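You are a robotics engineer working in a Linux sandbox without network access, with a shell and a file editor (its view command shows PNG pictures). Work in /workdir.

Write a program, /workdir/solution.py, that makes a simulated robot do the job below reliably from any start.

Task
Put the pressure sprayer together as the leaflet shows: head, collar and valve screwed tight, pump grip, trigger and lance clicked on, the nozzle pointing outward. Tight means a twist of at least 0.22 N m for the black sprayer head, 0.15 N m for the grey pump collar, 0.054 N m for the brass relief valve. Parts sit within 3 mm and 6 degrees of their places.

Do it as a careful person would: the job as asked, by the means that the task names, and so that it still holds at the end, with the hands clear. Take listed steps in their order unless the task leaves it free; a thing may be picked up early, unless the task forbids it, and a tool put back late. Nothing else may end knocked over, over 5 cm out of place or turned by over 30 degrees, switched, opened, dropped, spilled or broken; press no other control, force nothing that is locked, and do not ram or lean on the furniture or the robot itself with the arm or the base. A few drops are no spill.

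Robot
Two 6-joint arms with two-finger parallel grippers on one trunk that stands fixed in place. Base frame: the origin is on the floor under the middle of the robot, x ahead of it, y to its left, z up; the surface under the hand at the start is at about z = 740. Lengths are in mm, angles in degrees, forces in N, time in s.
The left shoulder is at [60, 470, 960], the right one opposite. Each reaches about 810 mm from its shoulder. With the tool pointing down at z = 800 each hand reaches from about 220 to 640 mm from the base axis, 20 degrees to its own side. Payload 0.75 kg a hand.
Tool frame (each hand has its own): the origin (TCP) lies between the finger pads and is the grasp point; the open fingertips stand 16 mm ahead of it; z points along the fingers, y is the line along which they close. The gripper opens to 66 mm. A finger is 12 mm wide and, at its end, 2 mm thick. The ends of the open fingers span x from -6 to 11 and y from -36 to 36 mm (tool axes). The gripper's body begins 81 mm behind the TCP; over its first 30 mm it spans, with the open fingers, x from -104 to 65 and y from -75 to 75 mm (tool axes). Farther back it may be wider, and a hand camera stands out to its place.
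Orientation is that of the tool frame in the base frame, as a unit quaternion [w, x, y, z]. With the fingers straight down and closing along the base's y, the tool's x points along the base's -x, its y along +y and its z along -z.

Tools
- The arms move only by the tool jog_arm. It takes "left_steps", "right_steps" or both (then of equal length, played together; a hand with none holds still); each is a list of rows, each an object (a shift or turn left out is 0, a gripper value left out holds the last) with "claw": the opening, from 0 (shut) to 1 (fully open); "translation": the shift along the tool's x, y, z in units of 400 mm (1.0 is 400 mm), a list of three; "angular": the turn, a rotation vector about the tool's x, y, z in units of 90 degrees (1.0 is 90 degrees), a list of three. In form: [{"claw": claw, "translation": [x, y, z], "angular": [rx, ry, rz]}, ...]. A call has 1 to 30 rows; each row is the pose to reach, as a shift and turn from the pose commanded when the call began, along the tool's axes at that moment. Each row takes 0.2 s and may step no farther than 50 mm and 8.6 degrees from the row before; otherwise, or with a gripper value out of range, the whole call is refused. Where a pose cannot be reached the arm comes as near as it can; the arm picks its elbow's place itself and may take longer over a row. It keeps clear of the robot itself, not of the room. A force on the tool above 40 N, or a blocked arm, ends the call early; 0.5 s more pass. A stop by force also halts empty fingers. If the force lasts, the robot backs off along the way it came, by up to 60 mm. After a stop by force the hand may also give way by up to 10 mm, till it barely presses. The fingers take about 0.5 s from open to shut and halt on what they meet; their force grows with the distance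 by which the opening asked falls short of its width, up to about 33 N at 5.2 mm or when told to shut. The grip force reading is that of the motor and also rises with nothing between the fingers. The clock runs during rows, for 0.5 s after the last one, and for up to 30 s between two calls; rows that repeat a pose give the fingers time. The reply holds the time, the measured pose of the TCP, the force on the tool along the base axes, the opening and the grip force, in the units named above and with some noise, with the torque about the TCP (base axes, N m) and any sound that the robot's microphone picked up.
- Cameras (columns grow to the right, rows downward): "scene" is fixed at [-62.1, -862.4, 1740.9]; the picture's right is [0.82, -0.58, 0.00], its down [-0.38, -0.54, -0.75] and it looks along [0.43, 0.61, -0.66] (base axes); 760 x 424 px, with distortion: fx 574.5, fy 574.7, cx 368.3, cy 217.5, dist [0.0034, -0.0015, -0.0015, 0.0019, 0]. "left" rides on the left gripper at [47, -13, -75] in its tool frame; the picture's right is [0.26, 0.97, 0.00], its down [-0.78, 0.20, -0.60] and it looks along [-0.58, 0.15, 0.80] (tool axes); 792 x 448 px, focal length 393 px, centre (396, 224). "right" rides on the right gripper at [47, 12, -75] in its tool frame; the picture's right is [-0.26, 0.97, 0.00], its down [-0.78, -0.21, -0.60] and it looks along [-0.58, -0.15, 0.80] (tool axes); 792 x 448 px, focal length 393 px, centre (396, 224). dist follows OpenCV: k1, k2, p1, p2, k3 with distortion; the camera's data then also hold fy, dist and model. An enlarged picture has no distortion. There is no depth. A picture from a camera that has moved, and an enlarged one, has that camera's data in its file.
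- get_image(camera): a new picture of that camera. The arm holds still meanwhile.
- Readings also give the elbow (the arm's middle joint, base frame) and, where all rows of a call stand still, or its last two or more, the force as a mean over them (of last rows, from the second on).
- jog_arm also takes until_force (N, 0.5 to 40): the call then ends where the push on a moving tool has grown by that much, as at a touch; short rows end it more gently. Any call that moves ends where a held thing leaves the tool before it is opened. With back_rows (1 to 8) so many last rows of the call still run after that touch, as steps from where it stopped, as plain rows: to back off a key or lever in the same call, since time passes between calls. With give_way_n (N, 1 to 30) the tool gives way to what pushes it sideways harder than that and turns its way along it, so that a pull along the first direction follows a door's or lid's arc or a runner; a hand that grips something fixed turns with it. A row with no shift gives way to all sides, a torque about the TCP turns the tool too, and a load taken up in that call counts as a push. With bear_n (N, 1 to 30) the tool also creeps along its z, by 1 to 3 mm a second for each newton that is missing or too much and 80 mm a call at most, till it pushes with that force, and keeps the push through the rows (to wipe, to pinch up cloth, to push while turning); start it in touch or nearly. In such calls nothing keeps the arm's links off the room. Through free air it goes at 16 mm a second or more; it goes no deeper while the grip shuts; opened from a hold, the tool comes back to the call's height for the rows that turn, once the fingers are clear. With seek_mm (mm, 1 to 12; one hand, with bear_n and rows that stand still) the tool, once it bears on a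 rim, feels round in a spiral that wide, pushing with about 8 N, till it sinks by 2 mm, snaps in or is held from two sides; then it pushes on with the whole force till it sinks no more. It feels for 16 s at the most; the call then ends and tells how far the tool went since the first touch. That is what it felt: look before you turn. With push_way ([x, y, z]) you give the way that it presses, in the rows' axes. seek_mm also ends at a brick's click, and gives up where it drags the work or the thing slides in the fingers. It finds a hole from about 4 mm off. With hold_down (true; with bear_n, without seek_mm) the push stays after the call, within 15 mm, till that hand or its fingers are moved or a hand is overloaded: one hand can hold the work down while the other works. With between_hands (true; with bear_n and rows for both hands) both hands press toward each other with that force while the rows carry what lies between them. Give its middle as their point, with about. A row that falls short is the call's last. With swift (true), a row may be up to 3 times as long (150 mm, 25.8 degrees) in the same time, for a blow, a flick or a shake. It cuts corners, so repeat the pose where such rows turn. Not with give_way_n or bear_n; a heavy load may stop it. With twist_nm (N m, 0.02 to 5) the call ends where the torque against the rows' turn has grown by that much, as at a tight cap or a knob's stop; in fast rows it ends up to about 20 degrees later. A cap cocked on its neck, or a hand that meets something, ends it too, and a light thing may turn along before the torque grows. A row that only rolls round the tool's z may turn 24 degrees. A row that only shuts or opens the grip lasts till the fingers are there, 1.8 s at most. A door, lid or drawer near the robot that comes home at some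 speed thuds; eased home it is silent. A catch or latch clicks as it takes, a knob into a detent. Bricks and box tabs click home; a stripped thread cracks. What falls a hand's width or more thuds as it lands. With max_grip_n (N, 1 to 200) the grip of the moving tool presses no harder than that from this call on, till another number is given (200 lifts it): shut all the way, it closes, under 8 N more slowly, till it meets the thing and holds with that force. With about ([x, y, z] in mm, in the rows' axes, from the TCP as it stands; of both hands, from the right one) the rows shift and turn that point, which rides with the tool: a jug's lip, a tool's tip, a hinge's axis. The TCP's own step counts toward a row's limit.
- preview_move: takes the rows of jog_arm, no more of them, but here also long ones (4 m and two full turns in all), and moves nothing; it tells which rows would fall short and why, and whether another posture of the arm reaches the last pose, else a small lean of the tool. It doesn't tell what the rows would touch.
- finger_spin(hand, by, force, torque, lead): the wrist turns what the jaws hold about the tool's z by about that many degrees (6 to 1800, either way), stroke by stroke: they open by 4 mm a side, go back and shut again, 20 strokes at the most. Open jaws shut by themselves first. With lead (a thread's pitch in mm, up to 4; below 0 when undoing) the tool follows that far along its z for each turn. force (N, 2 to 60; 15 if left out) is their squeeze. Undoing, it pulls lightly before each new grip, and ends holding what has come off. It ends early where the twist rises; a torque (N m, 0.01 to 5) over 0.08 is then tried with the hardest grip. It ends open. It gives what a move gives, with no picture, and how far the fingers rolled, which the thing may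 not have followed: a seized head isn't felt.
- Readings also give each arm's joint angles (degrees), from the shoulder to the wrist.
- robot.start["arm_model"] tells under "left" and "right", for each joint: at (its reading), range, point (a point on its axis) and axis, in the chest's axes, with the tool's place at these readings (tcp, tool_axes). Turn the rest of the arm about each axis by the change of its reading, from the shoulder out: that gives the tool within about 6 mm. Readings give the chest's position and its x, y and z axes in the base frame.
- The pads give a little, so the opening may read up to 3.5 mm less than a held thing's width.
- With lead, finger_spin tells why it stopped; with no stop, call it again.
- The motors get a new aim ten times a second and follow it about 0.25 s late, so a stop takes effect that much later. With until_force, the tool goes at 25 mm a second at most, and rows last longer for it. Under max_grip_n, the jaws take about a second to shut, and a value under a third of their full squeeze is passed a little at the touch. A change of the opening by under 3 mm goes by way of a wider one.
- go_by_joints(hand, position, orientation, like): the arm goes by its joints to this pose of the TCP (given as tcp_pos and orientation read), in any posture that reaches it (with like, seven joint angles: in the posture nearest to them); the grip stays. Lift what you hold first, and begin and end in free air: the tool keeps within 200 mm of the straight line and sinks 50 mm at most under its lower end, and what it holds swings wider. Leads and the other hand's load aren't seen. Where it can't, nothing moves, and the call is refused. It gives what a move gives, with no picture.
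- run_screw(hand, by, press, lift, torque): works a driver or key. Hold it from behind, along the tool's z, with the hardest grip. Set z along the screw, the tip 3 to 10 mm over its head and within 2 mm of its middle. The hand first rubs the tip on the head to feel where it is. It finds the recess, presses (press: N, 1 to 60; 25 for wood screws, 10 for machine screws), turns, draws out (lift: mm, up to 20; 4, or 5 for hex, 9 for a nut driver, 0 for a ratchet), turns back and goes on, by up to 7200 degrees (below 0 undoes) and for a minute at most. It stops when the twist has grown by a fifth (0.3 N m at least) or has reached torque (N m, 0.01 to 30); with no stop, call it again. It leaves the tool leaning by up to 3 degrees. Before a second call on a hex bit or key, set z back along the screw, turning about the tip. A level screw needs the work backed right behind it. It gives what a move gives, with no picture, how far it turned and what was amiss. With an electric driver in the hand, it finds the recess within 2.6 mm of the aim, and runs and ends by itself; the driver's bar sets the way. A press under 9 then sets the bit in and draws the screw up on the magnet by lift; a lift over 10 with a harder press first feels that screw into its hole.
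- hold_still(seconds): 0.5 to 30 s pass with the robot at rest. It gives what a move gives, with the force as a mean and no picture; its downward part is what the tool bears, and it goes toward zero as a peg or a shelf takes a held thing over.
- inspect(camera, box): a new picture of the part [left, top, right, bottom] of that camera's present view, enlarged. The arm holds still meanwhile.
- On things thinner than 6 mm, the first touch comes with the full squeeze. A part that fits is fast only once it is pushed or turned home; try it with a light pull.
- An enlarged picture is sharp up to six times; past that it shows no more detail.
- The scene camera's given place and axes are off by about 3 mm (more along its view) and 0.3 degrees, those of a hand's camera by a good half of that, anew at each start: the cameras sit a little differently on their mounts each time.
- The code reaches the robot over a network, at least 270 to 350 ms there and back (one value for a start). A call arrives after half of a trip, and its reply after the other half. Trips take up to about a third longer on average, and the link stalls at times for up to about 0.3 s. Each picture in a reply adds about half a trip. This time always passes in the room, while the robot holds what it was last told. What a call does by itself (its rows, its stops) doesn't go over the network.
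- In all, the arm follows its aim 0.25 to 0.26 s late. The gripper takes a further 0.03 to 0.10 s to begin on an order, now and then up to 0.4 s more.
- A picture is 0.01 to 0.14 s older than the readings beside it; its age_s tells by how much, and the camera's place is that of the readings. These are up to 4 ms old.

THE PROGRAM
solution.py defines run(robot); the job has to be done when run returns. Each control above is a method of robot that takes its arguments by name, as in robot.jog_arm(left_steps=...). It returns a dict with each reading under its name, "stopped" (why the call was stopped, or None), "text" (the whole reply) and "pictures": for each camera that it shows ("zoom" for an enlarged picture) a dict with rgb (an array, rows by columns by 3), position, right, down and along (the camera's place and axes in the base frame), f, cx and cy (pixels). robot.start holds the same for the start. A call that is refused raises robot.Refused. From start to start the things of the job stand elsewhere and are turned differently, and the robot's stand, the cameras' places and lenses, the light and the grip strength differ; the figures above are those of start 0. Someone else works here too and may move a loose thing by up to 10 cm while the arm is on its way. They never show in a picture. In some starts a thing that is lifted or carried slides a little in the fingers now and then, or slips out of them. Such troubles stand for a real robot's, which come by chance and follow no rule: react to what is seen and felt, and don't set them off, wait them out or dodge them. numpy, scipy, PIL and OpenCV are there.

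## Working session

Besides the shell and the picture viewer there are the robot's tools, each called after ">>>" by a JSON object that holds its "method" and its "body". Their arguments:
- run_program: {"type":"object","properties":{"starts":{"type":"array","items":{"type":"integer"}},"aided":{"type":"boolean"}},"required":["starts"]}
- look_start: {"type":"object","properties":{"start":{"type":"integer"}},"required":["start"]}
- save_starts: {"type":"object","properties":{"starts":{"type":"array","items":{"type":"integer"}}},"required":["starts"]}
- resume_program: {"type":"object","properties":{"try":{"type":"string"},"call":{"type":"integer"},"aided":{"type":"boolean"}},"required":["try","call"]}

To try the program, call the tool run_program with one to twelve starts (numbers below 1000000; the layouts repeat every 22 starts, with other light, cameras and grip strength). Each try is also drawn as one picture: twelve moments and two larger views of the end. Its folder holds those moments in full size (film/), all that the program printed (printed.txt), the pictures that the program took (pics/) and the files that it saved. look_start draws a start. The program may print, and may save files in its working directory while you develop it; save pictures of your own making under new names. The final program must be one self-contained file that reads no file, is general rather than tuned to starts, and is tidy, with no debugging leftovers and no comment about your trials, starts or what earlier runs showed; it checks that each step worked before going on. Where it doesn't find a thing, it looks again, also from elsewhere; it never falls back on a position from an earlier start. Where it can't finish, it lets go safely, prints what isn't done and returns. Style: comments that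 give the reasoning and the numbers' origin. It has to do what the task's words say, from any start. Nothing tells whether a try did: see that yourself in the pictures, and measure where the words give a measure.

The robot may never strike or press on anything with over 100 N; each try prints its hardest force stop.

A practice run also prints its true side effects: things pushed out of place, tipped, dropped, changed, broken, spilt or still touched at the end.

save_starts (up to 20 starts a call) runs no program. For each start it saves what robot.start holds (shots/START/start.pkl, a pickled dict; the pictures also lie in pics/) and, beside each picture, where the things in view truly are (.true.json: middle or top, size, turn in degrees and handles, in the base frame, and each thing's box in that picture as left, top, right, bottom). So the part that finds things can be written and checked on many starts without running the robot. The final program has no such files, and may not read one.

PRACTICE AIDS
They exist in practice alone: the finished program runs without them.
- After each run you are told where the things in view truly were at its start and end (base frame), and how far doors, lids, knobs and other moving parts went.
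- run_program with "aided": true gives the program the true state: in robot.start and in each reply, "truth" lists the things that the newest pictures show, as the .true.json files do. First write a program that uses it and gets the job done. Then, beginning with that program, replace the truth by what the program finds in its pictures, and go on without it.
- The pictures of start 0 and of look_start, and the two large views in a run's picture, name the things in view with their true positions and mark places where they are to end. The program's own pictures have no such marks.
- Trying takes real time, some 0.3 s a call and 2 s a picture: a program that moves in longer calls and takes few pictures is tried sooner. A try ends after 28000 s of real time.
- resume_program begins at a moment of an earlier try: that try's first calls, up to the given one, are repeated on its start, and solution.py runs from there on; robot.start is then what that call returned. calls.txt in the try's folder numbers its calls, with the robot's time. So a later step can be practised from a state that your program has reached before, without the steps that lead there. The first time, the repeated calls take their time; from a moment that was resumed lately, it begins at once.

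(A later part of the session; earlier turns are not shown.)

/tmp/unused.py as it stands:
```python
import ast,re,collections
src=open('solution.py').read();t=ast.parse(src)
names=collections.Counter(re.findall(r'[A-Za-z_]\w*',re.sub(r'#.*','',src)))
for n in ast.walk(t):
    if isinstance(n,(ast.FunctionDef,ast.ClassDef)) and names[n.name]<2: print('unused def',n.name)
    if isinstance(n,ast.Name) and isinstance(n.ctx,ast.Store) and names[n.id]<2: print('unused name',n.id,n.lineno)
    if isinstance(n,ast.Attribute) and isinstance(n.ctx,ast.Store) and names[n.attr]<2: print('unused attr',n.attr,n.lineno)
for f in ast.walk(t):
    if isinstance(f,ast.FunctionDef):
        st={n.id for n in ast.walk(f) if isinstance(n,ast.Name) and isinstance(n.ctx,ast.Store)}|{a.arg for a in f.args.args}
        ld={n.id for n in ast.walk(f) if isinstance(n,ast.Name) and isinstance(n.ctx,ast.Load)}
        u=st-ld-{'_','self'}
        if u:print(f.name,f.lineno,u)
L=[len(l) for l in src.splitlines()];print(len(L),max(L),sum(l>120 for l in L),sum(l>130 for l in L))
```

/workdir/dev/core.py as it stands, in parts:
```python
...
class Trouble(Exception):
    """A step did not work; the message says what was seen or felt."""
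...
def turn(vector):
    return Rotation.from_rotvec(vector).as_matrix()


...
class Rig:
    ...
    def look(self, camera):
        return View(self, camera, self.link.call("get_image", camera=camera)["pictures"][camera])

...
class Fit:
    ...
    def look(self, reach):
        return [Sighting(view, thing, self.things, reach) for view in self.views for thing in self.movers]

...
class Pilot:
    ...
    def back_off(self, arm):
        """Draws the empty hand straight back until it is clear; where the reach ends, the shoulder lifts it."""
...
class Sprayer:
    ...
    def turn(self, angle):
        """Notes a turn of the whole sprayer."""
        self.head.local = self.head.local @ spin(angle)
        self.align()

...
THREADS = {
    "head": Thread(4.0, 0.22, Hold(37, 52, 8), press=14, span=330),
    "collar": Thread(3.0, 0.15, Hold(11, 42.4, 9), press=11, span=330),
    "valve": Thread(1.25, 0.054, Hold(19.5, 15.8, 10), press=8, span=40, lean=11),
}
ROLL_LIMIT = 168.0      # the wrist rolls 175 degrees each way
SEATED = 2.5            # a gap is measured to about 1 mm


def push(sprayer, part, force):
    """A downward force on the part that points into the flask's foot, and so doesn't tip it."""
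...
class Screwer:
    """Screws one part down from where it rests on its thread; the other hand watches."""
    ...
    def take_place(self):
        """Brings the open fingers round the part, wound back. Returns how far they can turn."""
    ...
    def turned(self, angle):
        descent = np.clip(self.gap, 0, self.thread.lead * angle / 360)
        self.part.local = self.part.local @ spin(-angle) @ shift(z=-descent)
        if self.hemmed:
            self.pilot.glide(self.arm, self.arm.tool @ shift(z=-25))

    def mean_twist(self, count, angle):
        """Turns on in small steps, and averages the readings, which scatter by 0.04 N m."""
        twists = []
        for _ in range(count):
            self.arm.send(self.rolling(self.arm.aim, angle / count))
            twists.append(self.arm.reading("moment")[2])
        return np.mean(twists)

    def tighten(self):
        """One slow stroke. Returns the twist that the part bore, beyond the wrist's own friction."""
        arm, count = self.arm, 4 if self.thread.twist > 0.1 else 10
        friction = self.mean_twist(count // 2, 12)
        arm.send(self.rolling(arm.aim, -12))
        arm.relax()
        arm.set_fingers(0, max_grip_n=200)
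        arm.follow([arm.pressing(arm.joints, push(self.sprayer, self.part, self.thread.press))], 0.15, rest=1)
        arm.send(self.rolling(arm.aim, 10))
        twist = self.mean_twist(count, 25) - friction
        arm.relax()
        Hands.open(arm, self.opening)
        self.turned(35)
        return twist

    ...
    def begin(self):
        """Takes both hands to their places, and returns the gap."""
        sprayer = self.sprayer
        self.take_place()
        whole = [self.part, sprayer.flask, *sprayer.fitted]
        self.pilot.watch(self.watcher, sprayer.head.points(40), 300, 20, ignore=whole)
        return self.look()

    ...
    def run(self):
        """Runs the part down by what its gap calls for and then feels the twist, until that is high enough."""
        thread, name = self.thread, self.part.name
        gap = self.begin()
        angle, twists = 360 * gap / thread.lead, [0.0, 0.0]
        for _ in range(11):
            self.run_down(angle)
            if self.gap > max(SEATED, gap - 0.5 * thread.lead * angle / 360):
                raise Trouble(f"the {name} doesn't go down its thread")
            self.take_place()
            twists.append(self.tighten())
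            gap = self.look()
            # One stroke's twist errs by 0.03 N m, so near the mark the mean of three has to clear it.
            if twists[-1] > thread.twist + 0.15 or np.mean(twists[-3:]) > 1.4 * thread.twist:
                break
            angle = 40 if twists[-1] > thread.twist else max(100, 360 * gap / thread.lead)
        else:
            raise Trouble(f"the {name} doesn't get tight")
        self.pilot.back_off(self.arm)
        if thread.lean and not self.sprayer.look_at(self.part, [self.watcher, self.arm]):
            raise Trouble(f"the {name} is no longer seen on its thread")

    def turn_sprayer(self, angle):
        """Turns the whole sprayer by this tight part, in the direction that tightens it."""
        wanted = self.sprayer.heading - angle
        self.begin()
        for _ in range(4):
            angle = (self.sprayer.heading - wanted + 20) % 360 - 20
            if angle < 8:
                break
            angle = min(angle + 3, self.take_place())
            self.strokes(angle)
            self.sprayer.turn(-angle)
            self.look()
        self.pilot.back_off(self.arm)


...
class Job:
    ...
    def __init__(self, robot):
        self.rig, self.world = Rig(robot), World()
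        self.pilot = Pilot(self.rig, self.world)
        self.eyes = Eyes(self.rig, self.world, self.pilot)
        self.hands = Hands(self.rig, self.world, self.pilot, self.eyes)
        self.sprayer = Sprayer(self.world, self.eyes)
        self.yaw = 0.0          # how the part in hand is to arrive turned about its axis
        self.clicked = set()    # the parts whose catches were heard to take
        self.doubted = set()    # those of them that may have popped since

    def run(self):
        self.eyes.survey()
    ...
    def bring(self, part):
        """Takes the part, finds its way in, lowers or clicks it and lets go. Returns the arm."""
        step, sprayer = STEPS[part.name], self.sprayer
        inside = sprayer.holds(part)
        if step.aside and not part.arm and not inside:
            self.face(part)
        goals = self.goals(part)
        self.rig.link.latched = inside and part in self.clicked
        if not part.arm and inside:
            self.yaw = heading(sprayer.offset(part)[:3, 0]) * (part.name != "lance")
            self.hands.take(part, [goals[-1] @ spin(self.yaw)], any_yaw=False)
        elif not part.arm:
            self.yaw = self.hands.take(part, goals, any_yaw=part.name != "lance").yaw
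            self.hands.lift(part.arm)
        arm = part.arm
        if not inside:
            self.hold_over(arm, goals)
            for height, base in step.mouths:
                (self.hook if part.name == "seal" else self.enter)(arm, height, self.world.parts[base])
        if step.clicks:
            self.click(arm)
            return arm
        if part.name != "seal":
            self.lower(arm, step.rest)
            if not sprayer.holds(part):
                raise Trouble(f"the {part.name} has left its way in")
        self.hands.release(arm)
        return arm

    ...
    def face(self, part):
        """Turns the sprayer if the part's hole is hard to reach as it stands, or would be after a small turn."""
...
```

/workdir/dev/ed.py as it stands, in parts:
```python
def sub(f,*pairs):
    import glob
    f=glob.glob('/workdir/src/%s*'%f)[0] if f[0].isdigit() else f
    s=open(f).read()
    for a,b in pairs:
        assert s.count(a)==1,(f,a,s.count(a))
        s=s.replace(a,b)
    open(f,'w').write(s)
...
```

```bash
cd /workdir && cat src/30_arm.py
```

```text
# --------------------------------------------------------------------------------------
# The arms
# --------------------------------------------------------------------------------------

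# Link lengths as robot.start["arm_model"] gives them; the upper arm is 300 long with a 60 crank.
UPPER_ARM, CRANK, FOREARM, HAND = np.hypot(300, 60), np.arctan2(60, 300), 300.0, 200.0
FULL_OPENING = 66.0
ROW_MM, ROW_DEGREES, ROWS_PER_CALL = 45.0, 8.0, 30      # a little inside jog_arm's limits
STICTION = np.radians([0.3, 0.6, 0.5, 0.1, 0.1, 0.15])  # how far a joint's aim must lead before it moves
SAG = np.radians([0, 1.0, 0.5, 0, 0, 0])                # how far the joints hang below their aim
STIFFNESS = np.degrees([750, 4600, 4000, 1300, 650, 500])       # N mm a radian, from torque against lead
PADS = (0.0, 0.0, 10.0)                                 # where the fingers hold, in the tool frame

# The hand in the tool frame, measured in pictures taken by the other hand. A finger's y counts
# from its tip's inner face.
FINGER = [[(16, 0, 10.5, 0, 2), (0, -7, 13, 1, 9), (-33, -21, 19, 3.4, 22), (-50, -29, 20, 4.6, 28),
           (-73, -21, 21, 6, 28)],
          [(-36, 0, 21, 3.6, 23), (-44, 0, 27, 4.2, 26), (-54, 0, 28, 5, 28), (-66, 0, 21, 6, 28)]]
PALM = Union(block((-40, 30), (-77, 77), (-100, -73)), block((-40, 30), (-40, 40), (-230, -100)),
             block((-115, -40), (-30, 30), (-138, -90)), block((30, 65), (-28, 28), (-100, -68)))
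LIMB = block((-30, 30), (-35, 35), (-20, 320))
ANY_OPENING = (0.0, FULL_OPENING)


@functools.cache
def swept_fingers(narrow, wide):
    """Both fingers with all that they sweep between two openings, and points on the whole hand."""
    fingers = Union(*[loft(*[(z, x0, x1, side * (y0 + narrow / 2), side * (y1 + wide / 2))
                             for z, x0, x1, y0, y1 in piece])
                      for piece in FINGER for side in (1, -1)])
    return fingers, np.vstack([PALM.surface(40), fingers.surface(20)])


def hand_shape(*widths):
    return swept_fingers(round(min(widths)), round(max(widths)))


class Link:
    """Passes calls to the robot, keeps the newest readings and listens for the catches."""

    def __init__(self, robot):
        self.robot = robot
        self.readings = robot.start
        self.latched = False        # a catch snaps as it takes, and pops as it lets go
        self.pops = 0

    def call(self, name, **arguments):
        try:
            reply = getattr(self.robot, name)(**arguments)
        except self.robot.Refused as refusal:
            raise NoWay(f"{name} was refused: {refusal}") from refusal
        if "left_tcp_pos" in reply:
            self.readings = reply
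        for sound in re.findall(r"\b(snap|click|pop)", reply["text"].partition("heard:")[2].partition("\n")[0]):
            self.latched = sound != "pop"
            self.pops += sound == "pop"
        return reply


class Arm:
    """One arm. `joints` are always the motors' angles; poses are true ones unless named read.

    What is read differs from the truth by `errors`: an offset in each joint, a twist of the
    camera on its mount and a twist of the arm's foot. They are measured at every start.
    """

    def __init__(self, link, side):
        self.link, self.side = link, side
        start = link.readings
        model = start["arm_model"][side]
        self.shoulder = np.add(model["point"][1], start["chest position"])
        self.limits = np.radians(np.delete(model["range"], 2, axis=0))
        self.errors = np.zeros(18)
        self.opening = FULL_OPENING
        self.slack = np.zeros(6)                # where each joint's aim lies in its friction band
        self.load = None                        # the part held
        axes = Rotation.from_matrix(np.transpose(model["tool_axes"])).as_matrix()
        self.aim = pose(axes, start[side + "_tcp_pos"])     # rows count from this commanded pose
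        # The camera's mount as the task gives it; the two hands mirror each other.
        mirror = 1 if side == "left" else -1
        right, along = unit(np.array([[0.255 * mirror, 0.967, 0], [-0.576, 0.152 * mirror, 0.803]]))
        axes = Rotation.from_matrix(np.c_[right, np.cross(along, right), along]).as_matrix()
        self.mount = pose(axes, [47.07, -12.42 * mirror, -75.44])
        # A picture's camera data differ from the tool's reading by a steady bias.
        given, read = camera_frame(start["pictures"][side]), self.aim @ self.mount
        self.picture_bias = (read[:3, :3] @ given[:3, :3].T, read[:3, 3] - given[:3, 3])

    def chain(self, joints):
        """Elbow, wrist and tool pose of the ideal arm."""
        waist = turn_z(joints[0])
        elbow = self.shoulder + waist @ turn_y(joints[1] + CRANK)[:, 2] * UPPER_ARM
        forearm = waist @ turn_y(joints[1] + joints[2] - np.pi / 2)
        wrist = elbow + forearm[:, 0] * FOREARM
        axes = forearm @ turn_x(joints[3]) @ turn_y(joints[4] + np.pi / 2) @ turn_z(joints[5])
        return elbow, wrist, pose(axes, wrist + axes[:, 2] * HAND)

    def solve(self, tool):
        """The ideal arm's joints for a tool pose (elbow up), or None beyond its reach."""
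        wrist = tool[:3, 3] - tool[:3, 2] * HAND - self.shoulder
        span = norm(wrist)
        if not 100 < span < UPPER_ARM + FOREARM:
            return None
        rise = np.arcsin(wrist[2] / span)
        upper = np.arccos((UPPER_ARM ** 2 + span ** 2 - FOREARM ** 2) / (2 * UPPER_ARM * span))
        lower = np.arccos((FOREARM ** 2 + span ** 2 - UPPER_ARM ** 2) / (2 * FOREARM * span))
        waist, shoulder = np.arctan2(wrist[1], wrist[0]), np.pi / 2 - rise - upper - CRANK
        m = (turn_z(waist) @ turn_y(lower - rise)).T @ tool[:3, :3]
        return np.array([waist, shoulder, upper + lower + CRANK, np.arctan2(m[1, 2], -m[2, 2]),
                         np.arccos(np.clip(m[0, 2], -1, 1)), np.arctan2(m[0, 1], -m[0, 0])])

    def foot(self, errors):
        return shift(*self.shoulder) @ twist_pose(errors[12:]) @ shift(*-self.shoulder)

    def tool_at(self, joints, errors=None):
        errors = self.errors if errors is None else errors
        return self.foot(errors) @ self.chain(joints + errors[:6])[2]

    def camera_at(self, joints, errors=None):
        errors = self.errors if errors is None else errors
        return self.tool_at(joints, errors) @ self.mount @ twist_pose(errors[6:12])

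    def fingers(self, joints, *widths):
        """The fingers as a solid in the base frame."""
        return Placed(hand_shape(*widths)[0], self.tool_at(joints))

    def bulk(self, joints):
        """The rest of the arm."""
        elbow, wrist, _ = self.chain(joints + self.errors[:6])
        return Union(Placed(PALM, self.tool_at(joints)), *[Placed(LIMB, pose(swing(UP, unit(end - start)), start))
                                                           for start, end in ((self.shoulder, elbow), (elbow, wrist))])

    def body(self, joints, width):
        return Union(self.fingers(joints, width), self.bulk(joints))

    def joints_for(self, tool, spare=0.0):
        """Joints for a true tool pose, or None if it is out of reach.

        `spare` (degrees) is kept from the limits, the stretched elbow and the straight wrist.
        """
        joints = self.solve(inverse(self.foot(self.errors)) @ tool)
        if joints is None:
            return None
        joints = joints - self.errors[:6]
        low, high = self.limits.T + np.radians(2 + spare) * np.array([[1], [-1]])
        low[2], low[4] = CRANK + np.radians(8 + 2.5 * spare), np.radians(9 + 2 * spare)
        high[1] = self.limits[1, 1] - np.radians(0.7 + 0.3 * spare)      # the farthest parts need all of the shoulder
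        return joints if np.all((low < joints) & (joints < high)) else None

    def reading(self, name):
        return self.link.readings[f"{self.side}_{name}"]

    def read_pose(self):
        """The quaternion is rounded to a tenth of a degree, so the joint angles refine it."""
        signs = [-1, 1, 1, -1, 1, -1] if self.side == "left" else 1
        by_joints = self.chain(np.radians(np.delete(self.reading("joint angles"), 2)) * signs)[2]
        by_quaternion = pose(Rotation.from_quat(np.roll(self.reading("orientation"), -1)).as_matrix())
        return pose(blend(by_joints, by_quaternion, 0.5)[:3, :3], self.reading("tcp_pos"))

    @property
    def joints(self):
        return self.solve(self.read_pose())

    @property
    def tool(self):
        return self.tool_at(self.joints)

    @property
    def width(self):
        return self.reading("grip_width")

    @property
    def touching(self):
        """In free air the joints' friction reads as up to 5 N upwards, and as up to 19 N in all."""
        return self.reading("force")[2] > 7.5 or norm(self.reading("force")) > 23

    def picture_joints(self, picture):
        given = camera_frame(picture)
        read = pose(self.picture_bias[0] @ given[:3, :3], given[:3, 3] + self.picture_bias[1])
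        return self.solve(read @ inverse(self.mount))

    def go(self, joints):
        """One move by the robot's own planner. It leaves the commanded pose exactly known."""
        aim = self.chain(joints)[2]
        self.link.call("go_by_joints", hand=self.side, position=aim[:3, 3].tolist(), like=self.reading("joint angles"),
                       orientation=np.roll(Rotation.from_matrix(aim[:3, :3]).as_quat(), 1).tolist())
        self.aim, self.slack = aim, np.zeros(6)

    def send(self, aims, openings=None, **options):
        """Commands these read poses, one row each."""
        rows = list(zip(aims, openings or itertools.repeat(self.opening)))
        for first in range(0, len(rows), ROWS_PER_CALL):
            batch, steps = rows[first:first + ROWS_PER_CALL], []
            for aim, opening in batch:
                twist = pose_twist(inverse(self.aim) @ aim)
                steps.append({"angular": (twist[:3] / (np.pi / 2)).tolist(), "translation": (twist[3:] / 400).tolist(),
                              "claw": float(opening / FULL_OPENING)})
            reply = self.link.call("jog_arm", **{self.side + "_steps": steps}, **options)
            self.aim, self.opening = batch[-1]
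            if reply["stopped"]:
                self.aim, self.slack = self.read_pose(), np.zeros(6)
                raise Trouble(f"the {self.side} arm was {reply['stopped']}")
            if "out of reach" in reply["text"]:     # the call ended at some row, so the aim is unknown
                self.aim = self.read_pose()
                self.go(self.joints - SAG)
                raise Trouble(f"the {self.side} arm fell short of a pose")

    def follow(self, waypoints, pace=1.0, rest=0):
        """Leads the aim through joint waypoints at `pace` times the top speed, then rests some rows."""
        aims, previous = [self.aim], self.solve(self.aim)
        for joints in waypoints:
            count = 1
            while True:
                steps = [aims[-1]] + [self.chain(previous + (joints - previous) * (i + 1) / count)[2]
                                      for i in range(count)]
                twists = np.array([pose_twist(inverse(a) @ b) for a, b in zip(steps, steps[1:])])
                excess = max(norm(twists[:, 3:]).max() / ROW_MM,
                             np.degrees(norm(twists[:, :3]).max()) / ROW_DEGREES) / pace
                if excess <= 1:
                    break
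                count = int(np.ceil(count * excess))
            aims += steps[1:]
            self.slack, previous = np.clip(self.slack + joints - previous, -STICTION, STICTION), joints
        self.send(aims[1:] + aims[-1:] * rest)

    def nudge(self, change):
        """Turns the joints by `change`; the aim of one that reverses first crosses its friction band."""
        take_up = np.where(change == 0, 0, np.sign(change) * STICTION - self.slack)
        begun = self.solve(self.aim) + take_up
        small = abs(change).max() < np.radians(1)
        self.follow([begun + change] if small else [begun, begun + change], 0.3, rest=1)

    def miss(self, target, point, joints):
        """The twist (base axes) that would bring this point of the tool to where `target` has it."""
        tool = self.tool_at(joints)
        return np.r_[turn_vector(target[:3, :3] @ tool[:3, :3].T), carry(target, point) - carry(tool, point)]

    def step_towards(self, target, point, tolerance):
        """Each joint that moves adds scatter, so this takes as few as will do, the wrist's first."""
        joints = self.joints
        miss = self.miss(target, point, joints) / tolerance
        slopes = np.transpose([miss - self.miss(target, point, joints + step) / tolerance
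                               for step in 1e-4 * np.eye(6)]) / 1e-4
        for used in ([3], [4], [1], [3, 4], [1, 4], [3, 4, 5], [1, 3, 4, 5],
                     [0, 1, 3, 4, 5], [1, 2, 3, 4, 5], [0, 1, 2, 3, 4, 5]):
            change = np.zeros(6)
            change[used] = np.linalg.lstsq(slopes[:, used], miss, rcond=None)[0]
            if norm(miss - slopes @ change) < 0.6:
                break
        return change

    def settle(self, target, tolerance, point=PADS, tries=8):
        """Tries to bring a point of the tool within `tolerance` (a spread) of the target.

        The joints stick and slip, so each try lands some 0.9 mm off at random. It doesn't
        push on against what it touches. Returns how many mm are left.
        """
        touches = 0
        for tried in itertools.count():
            if self.touching:
                touches += 1
                self.relax()
            miss = self.miss(target, point, self.joints)
            left = norm(miss / tolerance)
            if left < 1 or tried == tries or touches * norm(miss[3:]) > 4:
                return norm(miss[3:])
            self.nudge(self.step_towards(target, point, tolerance) * (1.0 if left > 8 else 0.7))

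    def sink(self, depth):
        """Lowers the tool by the shoulder alone, which shakes the other joints least."""
        self.nudge(np.eye(6)[1] * depth / norm((self.tool[:3, 3] - self.shoulder)[:2]))

    def set_fingers(self, opening, rows=2, **options):
        self.opening = float(np.clip(opening, 0, FULL_OPENING))
        self.send([self.aim] * rows, **options)

    def pressing(self, joints, force):
        """The aim at which the arm, held up at these joints, pushes with this force at its pads.

        The force readings are lost in the joints' friction, but the joints are good springs.
        """
        pads = np.array([carry(self.tool_at(joints + step), PADS) for step in 1e-4 * np.eye(7, 6)])
        lead = (pads[:6] - pads[6]) / 1e-4 @ force / STIFFNESS
        return joints - SAG + lead + np.clip(lead, -STICTION, STICTION)

    def relax(self):
        """Takes the aim to where the arm stands, so that it pushes on nothing."""
        self.follow([self.joints - SAG], 0.3)
        self.slack = np.zeros(6)
```

```bash
cd /workdir && cat dev/ed.py && cat > /tmp/e1.py <<'EOF'
from ed import *
sub('85',('''    def turn_sprayer(self, angle):
''','''    def prove(self, twist):
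        """Slow strokes on this tight part, until it and the thread below it have borne clearly more than `twist`."""
        self.begin()
        for _ in range(3):
            self.take_place()
            borne = self.tighten()
            self.sprayer.turn(-SLOW_STROKE)
            self.look()
            if borne > twist + 2 * TWIST_ERROR:
                return self.pilot.back_off(self.arm)
        raise Trouble(f"the sprayer gives way to a twist on the {self.part.name}")

    def turn_sprayer(self, angle):
'''),
('''SEATED = 2.5            # a gap is measured to about 1 mm
''','''SEATED = 2.5            # a gap is measured to about 1 mm
SLOW_STROKE = 35.0      # its first 10 degrees wind the wrist up; over the rest the twist is read
TWIST_ERROR = 0.03      # N m, of one such stroke
'''),
('''        twist = self.mean_twist(count, 25) - friction
''','''        twist = self.mean_twist(count, SLOW_STROKE - 10) - friction
'''),
('''        self.turned(35)
''','''        self.turned(SLOW_STROKE)
'''),
('''            # One stroke's twist errs by 0.03 N m, so near the mark the mean of three has to clear it.
            if twists[-1] > thread.twist + 0.15 or np.mean(twists[-3:]) > 1.4 * thread.twist:
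''','''            # Near the mark one stroke is too uncertain, so there the mean of three has to clear it.
            if twists[-1] > thread.twist + 5 * TWIST_ERROR or np.mean(twists[-3:]) > 1.4 * thread.twist:
'''))
sub('90',('''        if step.aside and not part.arm and not inside:
            self.face(part)
''','''        if step.aside and not part.arm and not inside:
            # The push on the trigger, at the handle's end, can twist the head back by a few degrees.
            if part.name == "lance" and not self.proven:
                Screwer(self, self.world.parts["collar"]).prove(THREADS["head"].twist)
                self.proven = True
            self.face(part)
'''),
('''        self.doubted = set()    # those of them that may have popped since
''','''        self.doubted = set()    # those of them that may have popped since
        self.proven = False     # whether head and collar were tried again after the work on the handle
'''))
EOF
./py /tmp/e1.py && ./build && python3 /tmp/unused.py
(./py dev/fake.py a 0 2 4 6 8 & ./py dev/fake.py b 1 3 5 7 9; wait) 2>&1 | tail -20
```

```text
def sub(f,*pairs):
    import glob
    f=glob.glob('/workdir/src/%s*'%f)[0] if f[0].isdigit() else f
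    s=open(f).read()
    for a,b in pairs:
        assert s.count(a)==1,(f,a,s.count(a))
        s=s.replace(a,b)
    open(f,'w').write(s)
def swap(f,start,end,new):
    """replaces from `start` up to (not including) `end`"""
    import glob
    f=glob.glob('/workdir/src/%s*'%f)[0] if f[0].isdigit() else f
    s=open(f).read();assert s.count(start)==1,(f,start,s.count(start));i=s.index(start);j=s.index(end,i+1) if end else len(s)
    open(f,'w').write(s[:i]+new+s[j:])
hides 284 {'eye'}
surface 287 {'step'}
edges 290 {'eye'}
2757 120 0 0
1 t990 cpu128 [290.  30.] []
0 t1029 cpu135 [291.  42.] []
3 t933 cpu75 [290. -30.] []
2 t1004 cpu130 [290.  80.] []
5 t1015 cpu102 [340.  70.] []
4 t1003 cpu88 [290. -40.] []
7 t988 cpu78 [272. -30.] []
6 t977 cpu85 [290. -80.] []
9 t993 cpu92 [305. -40.] []
8 t1003 cpu81 [307. -36.] []
```

```bash
cd /workdir && cat src/70_eyes.py src/75_hands.py
```

```text
# --------------------------------------------------------------------------------------
# Looking for things and at them
# --------------------------------------------------------------------------------------

SEEN = 0.42     # in enlarged pictures a part matches by 0.45 to 0.9, an empty place by under 0.35


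def doubt(thing, tilt, mm, yaw=None):
    """The spread of a thing's pose. The turn of a round thing about its axis can't be seen."""
    return spread([tilt, tilt, 0 if thing.turned else tilt if yaw is None else yaw], np.array(mm))


def ring(frame, radius, heights):
    return carry(frame, np.vstack([Lathe.circle(1, 0.6) * radius + UP * height for height in heights]))


class Eyes:
    """Keeps the world's things where the cameras see them."""

    def __init__(self, rig, world, pilot):
        self.rig, self.world, self.pilot = rig, world, pilot
        self.boards = {}

    def survey(self):
        """Looks over the table with all cameras, calibrates them and finds the board and the parts."""
        rig, world = self.rig, self.world
        for arm in rig.arms.values():
            arm.follow([arm.joints_for(mirrored(arm, *PARKED))])
            arm.go(arm.joints_for(mirrored(arm, *PARKED)))
        for rise in (0, 15, 30):
            views = [rig.look("scene")] + [rig.zoom("scene", middle, 190) for middle in SCENE_DETAILS]
            for arm in rig.arms.values():
                for stop in [shift(z=rise) @ mirrored(arm, *stop) for stop in SURVEY]:
                    if arm.joints_for(stop) is not None:
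                        arm.follow([arm.joints_for(stop)], rest=1)
                        views.append(rig.look(arm.side))
                arm.follow([arm.joints_for(mirrored(arm, *PARKED))])
            views = [view for view in views if view is not None]
            sightings, points = calibrate(rig, views)
            if min(sightings[side] for side in SIDES) > 150:
                break
        else:
            raise Trouble("the cameras show too little to calibrate them")
        tints = [Tints(view, self.boards) for view in views]
        world.find_board(tints)
        points = points[world.on_table(points)]
        level(rig, views, points, world.ground(points))
        world.fit_board(views)
        # Large parts come first: what is found hides no longer as a small part of its colour.
        for part in sorted(world.parts.values(), key=lambda part: (part.name not in HOLDERS, -part.radius)):
            world.find(part, tints)
        for part in world.parts.values():
            if part.local is None and world.find(part, tints) <= FOUND:
                self.seek(part)

    def views(self, arms, points, margin=8.0):
        """Enlarged pictures of the points from those of these hands that see them."""
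        views = [self.rig.zoom(arm.side, points, margin) for arm in arms]
        if not any(views):
            raise Trouble("no hand's camera looks that way")
        return [view for view in views if view is not None]

    def fit(self, views, doubts):
        """Fits the things to the views, and returns those that are seen. The others stay where they were."""
        before = {thing: thing.local for thing in doubts}
        quality = Fit(views, doubts, self.world.things).quality
        for thing in doubts:
            if quality[thing] < SEEN:
                thing.local = before[thing]
        return [thing for thing in doubts if quality[thing] >= SEEN]

    def search(self, views, thing, guesses, doubts):
        """Fits the thing from the few guesses whose edges lie closest to the pictures'. True if it is seen."""
        before, merits, best = thing.local, [], (SEEN, None)
        for thing.local in guesses:
            sightings = [Sighting(view, thing, self.world.things, 12.0) for view in views]
            near = np.concatenate([(s.strengths * np.exp(-s.offsets ** 2 / 8)).max(1, initial=0) for s in sightings])
            merits.append(near.sum() / (len(near) + 10))
        for index in np.argsort(merits)[:-5:-1]:
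            thing.local = guesses[index]
            quality = Fit(views, {thing: doubts}, self.world.things).quality[thing]
            if quality > best[0]:
                best = quality, thing.local
        thing.local = before if best[1] is None else best[1]
        return best[1] is not None

    def look_in_hand(self, arm, others=()):
        """Measures how the part sits in the fingers; it may have slid down or swung about the pads."""
        part = arm.load
        views = self.views([arm, *others], carry(part.pose, part.skin), 20)
        if not self.fit(views, {part: doubt(part, 4, 2.5)}):
            pads, down = np.add(PADS, (PAD_X, 0, 0)), -arm.tool[2, :3]
            guesses = [pose(turn_y(np.radians(angle)), pads + slide * down) @ shift(*-pads) @ part.local
                       for angle in range(-72, 73, 6) for slide in (0, 4, 8)]
            if self.search(views, part, guesses, doubt(part, 4, 2.0)):
                return
            if others:
                raise Trouble(f"the {part.name} is not to be seen in the fingers")
            self.pilot.watch(self.rig.other(arm), part.points(20), 280, 20, ignore=[part])
            self.look_in_hand(arm, [self.rig.other(arm)])

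    def look_round(self, points, distance, elevation, picture, ignore=()):
        """Two pictures of the points from differing sides, by the nearest hands that are free."""
        arms = sorted((arm for arm in self.rig.arms.values() if not arm.load),
                      key=lambda arm: norm(arm.shoulder - points.mean(0)))
        views = []
        for arm in arms:
            with contextlib.suppress(NoWay):
                while len(views) < 2:
                    unlike = [unit(points.mean(0) - view.frame[:3, 3]) for view in views]
                    self.pilot.watch(arm, points, distance, elevation, unlike, ignore)
                    views += picture(arm)
        return views

    def confirm(self, part):
        """Looks closely at a loose part. True if it is there."""
        points = part.points(20)
        views = self.look_round(points, 170 + 2 * part.radius, 45, lambda arm: self.views([arm], points, 15), [part])
        return bool(views and self.fit(views, {part: doubt(part, 4, 2.5)}))

    def scan(self, points, distance, elevation, ignore=()):
        """The colours in wide pictures of the table round these points."""
        views = self.look_round(points, distance, elevation, lambda arm: [self.rig.look(arm.side)], ignore)
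        views.append(self.rig.zoom("scene", points.mean(0), 190))
        return [Tints(view, self.boards) for view in views if view is not None]

    def seek(self, part, near=None):
        """Finds a loose part anew: first round a point, then all over the table."""
        part.local = part.arm = None
        board = self.world.board.local
        areas = [carry(board, (x, y, 0)) for y in (-420, -140, 140, 420) for x in (-230, 20)]
        if near is not None:
            areas = [np.r_[near[:2], TABLE_Z]] + sorted(areas, key=lambda area: norm(area - near))
        tints = []
        for area in areas:
            tints += self.scan(ring(shift(*area), 70, [15]), 300, 55)
            if self.world.find(part, tints) > FOUND and self.confirm(part):
                return
            part.local = None
        raise Lost(f"the {part.name} is nowhere to be seen on the table")


# --------------------------------------------------------------------------------------
# Taking parts and putting them down
# --------------------------------------------------------------------------------------

STEADY = 24.0       # degrees: a part is put down only in a way that it doesn't easily fall from


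class Hands:
    """Takes loose parts, however they lie, and lets go of them again."""

    def __init__(self, rig, world, pilot, eyes):
        self.rig, self.world, self.pilot, self.eyes = rig, world, pilot, eyes

    def take(self, part, goals, any_yaw=True):
        """Grasps the part so that it can be brought to the goals, and returns the plan."""
        for _ in range(5):
            plans = plan_grasps(self.pilot, part, goals, any_yaw)
            if not plans:
                self.turn_over(part, goals, any_yaw)
            elif plan := self.grasp(part, plans):
                return plan
        raise Trouble(f"the {part.name} could not be taken")

    def grasp(self, part, plans):
        """Follows the first plan that has a free way. If the part has moved, finds it and returns None."""
        for plan in plans:
            with contextlib.suppress(NoWay):
                plan.arm.opening = plan.hold.opening
                self.pilot.approach(plan.arm, part.pose @ plan.grasp, 45)
                break
        else:
            raise Trouble(f"there is no free way to the {part.name}")
        arm, hold, expected = plan.arm, plan.hold, part.centre
        # Someone may move the part while the hand is on its way, so it is looked at twice more.
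        for back, tolerance in ((20, spread(2, 2.5)), (0, spread(1.5, 1.3))):
            views = self.eyes.views([arm], carry(part.pose, part.skin))
            if not self.eyes.fit(views, {part: doubt(part, 1, 1.6, 2)}) or norm(part.centre - expected) > 8:
                self.pilot.back_off(arm)
                self.eyes.seek(part, expected)
                return None
            target = part.pose @ plan.grasp @ shift(z=-back)
            self.pilot.glide(arm, target)
            if arm.settle(target, tolerance) > 5:
                raise Trouble(f"the fingers are held up on their way to the {part.name}")
        arm.set_fingers(hold.width + 5)
        arm.set_fingers(0, rows=3, max_grip_n=hold.squeeze)
        # The pads give, so the opening reads up to 3.5 mm less than the width.
        if not max(1.0, hold.width - 4.5) < arm.width < hold.width + 2.5:
            raise Trouble(f"the fingers shut to {arm.width:.0f} mm on the {part.name}, not to {hold.width:.0f}")
        part.local, part.arm, arm.load = inverse(arm.tool) @ part.pose, arm, part
        return plan

    def lift(self, arm):
        """High enough to clear the board's cups."""
        rises = [rise for rise in (45, 35, 25) if arm.joints_for(shift(z=rise) @ arm.tool, -1) is not None]
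        before = arm.tool[2, 3]
        self.pilot.glide(arm, shift(z=rises[0]) @ arm.tool if rises else arm.tool @ shift(z=-40))
        if arm.tool[2, 3] < before + 10 and arm.reading("force")[2] < -10:
            name = arm.load.name
            self.release(arm)
            raise Trouble(f"the {name} is caught and can't be lifted")

    def release(self, arm, relax=True):
        part = arm.load
        if relax:
            arm.relax()
        part.local, part.arm, arm.load = part.pose, None, None
        self.open(arm, arm.width + 9)
        self.pilot.back_off(arm)

    @staticmethod
    def open(arm, opening):
        arm.set_fingers(opening, rows=3, max_grip_n=200)

    def free_spots(self, part, wish):
        """Level places with room for the part and a hand, the nearest to `wish` first."""
        spots = carry(self.world.board.local, list(itertools.product(range(-250, 61, 30), range(-360, 361, 30), [0])))
        spots[:, 2] = self.world.ground(spots)
        clear = self.world.clearance(spots, [part]) - part.radius
        usable = (abs(self.world.off_board(spots)) > 0.7 * part.radius + 10) & (clear > 10)
        cost = norm(spots - wish) + 8 * np.maximum(0, 60 - clear)
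        return spots[usable][np.argsort(cost[usable])]

    def put(self, arm, place):
        """Sets the held part down in this pose."""
        part = arm.load
        self.pilot.travel(arm, shift(z=30) @ place @ inverse(part.local))
        self.eyes.look_in_hand(arm)
        for rise in (8, -1):
            self.pilot.glide(arm, shift(z=rise) @ place @ inverse(part.local))
            arm.settle(shift(z=rise) @ place @ inverse(part.local), spread(2, np.array([4, 4, 2])), tries=3)
        self.release(arm)
        part.local = place

    def put_aside(self, arm):
        """Sets the held part down as this grasp allows: steadily if it can be, else on its foot, else as it hangs."""
        part, grasp = arm.load, inverse(arm.load.local)
        widths = arm.width, arm.width + 9
        room, hand = self.pilot.gauge(arm, widths, [part], alone=True), carry(grasp, hand_shape(*widths)[1])
        turns = [spin(yaw) for yaw in range(0, 360, 15)]
        steady = [rest @ each for rest in part.rests(STEADY) for each in (turns if part.turned else turns[:1])]
        hanging = [each @ pose(part.pose[:3, :3]) @ shift(*-part.middle) for each in turns]
        spots = self.free_spots(part, part.centre)[:120:4]
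        for (rests, drop), spot in itertools.product(((steady, 4), (turns, 1), (hanging, 50)), spots):
            ways = []
            for rest in rests:
                lowest = carry(rest, part.skin)[:, 2].min(), carry(rest, hand)[:, 2].min() - 1
                place = shift(*spot) @ shift(z=-min(lowest)) @ rest
                if lowest[0] - lowest[1] < drop:
                    cost = strain(arm, place @ grasp) + strain(arm, shift(z=30) @ place @ grasp) - 3 * place[2, 2]
                    ways.append((cost, place))
            for cost, place in sorted(ways, key=lambda way: way[0]):
                if cost < np.inf and room(arm.joints_for(place @ grasp)) > 0:
                    return self.put(arm, place)
        raise Trouble(f"there is no place to put the {part.name} down")

    def turn_over(self, part, goals, any_yaw):
        """No single grasp will do, so the part is first laid down where and how the next one will."""
        now, middle = part.local, carry(self.world.board.local, (-110, 0, 0))
        # The collar and the grip can be turned right over only by way of their narrow rims.
        for steadiness, wish in itertools.product((STEADY, STEADY / 3), ((part.centre + middle) / 2, middle)):
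            spot, found = self.free_spots(part, wish)[0], []
            for rest in [rest for rest in part.rests(steadiness) if rest[2, 2] > -0.5]:
                place = shift(*spot) @ rest
                if round(heading(rest[:3, 0])) % 45 == 0:
                    stops = [shift(z=30) @ place, place]
                    first = search_grasps(self.pilot, part, stops, part.turned, range(80, -61, -20), 15)
                    part.local = place
                    second = first and plan_grasps(self.pilot, part, goals, any_yaw)
                    part.local = now
                    if second:
                        found.append((first[0].cost + second[0].cost, first, place))
            if found:
                _, plans, place = min(found, key=lambda way: way[0])
                if plan := self.grasp(part, plans):
                    self.lift(plan.arm)
                    self.put(plan.arm, place @ spin(plan.yaw))
                return
        raise Trouble(f"no grasp reaches the {part.name} where it lies")
```

```bash
cd /workdir && df -h . | tail -1 && du -sh runs && ./build dev/prod.py
```

```text
/dev/vda        252G  9.7G   72G  12% /
8.1G	runs
```

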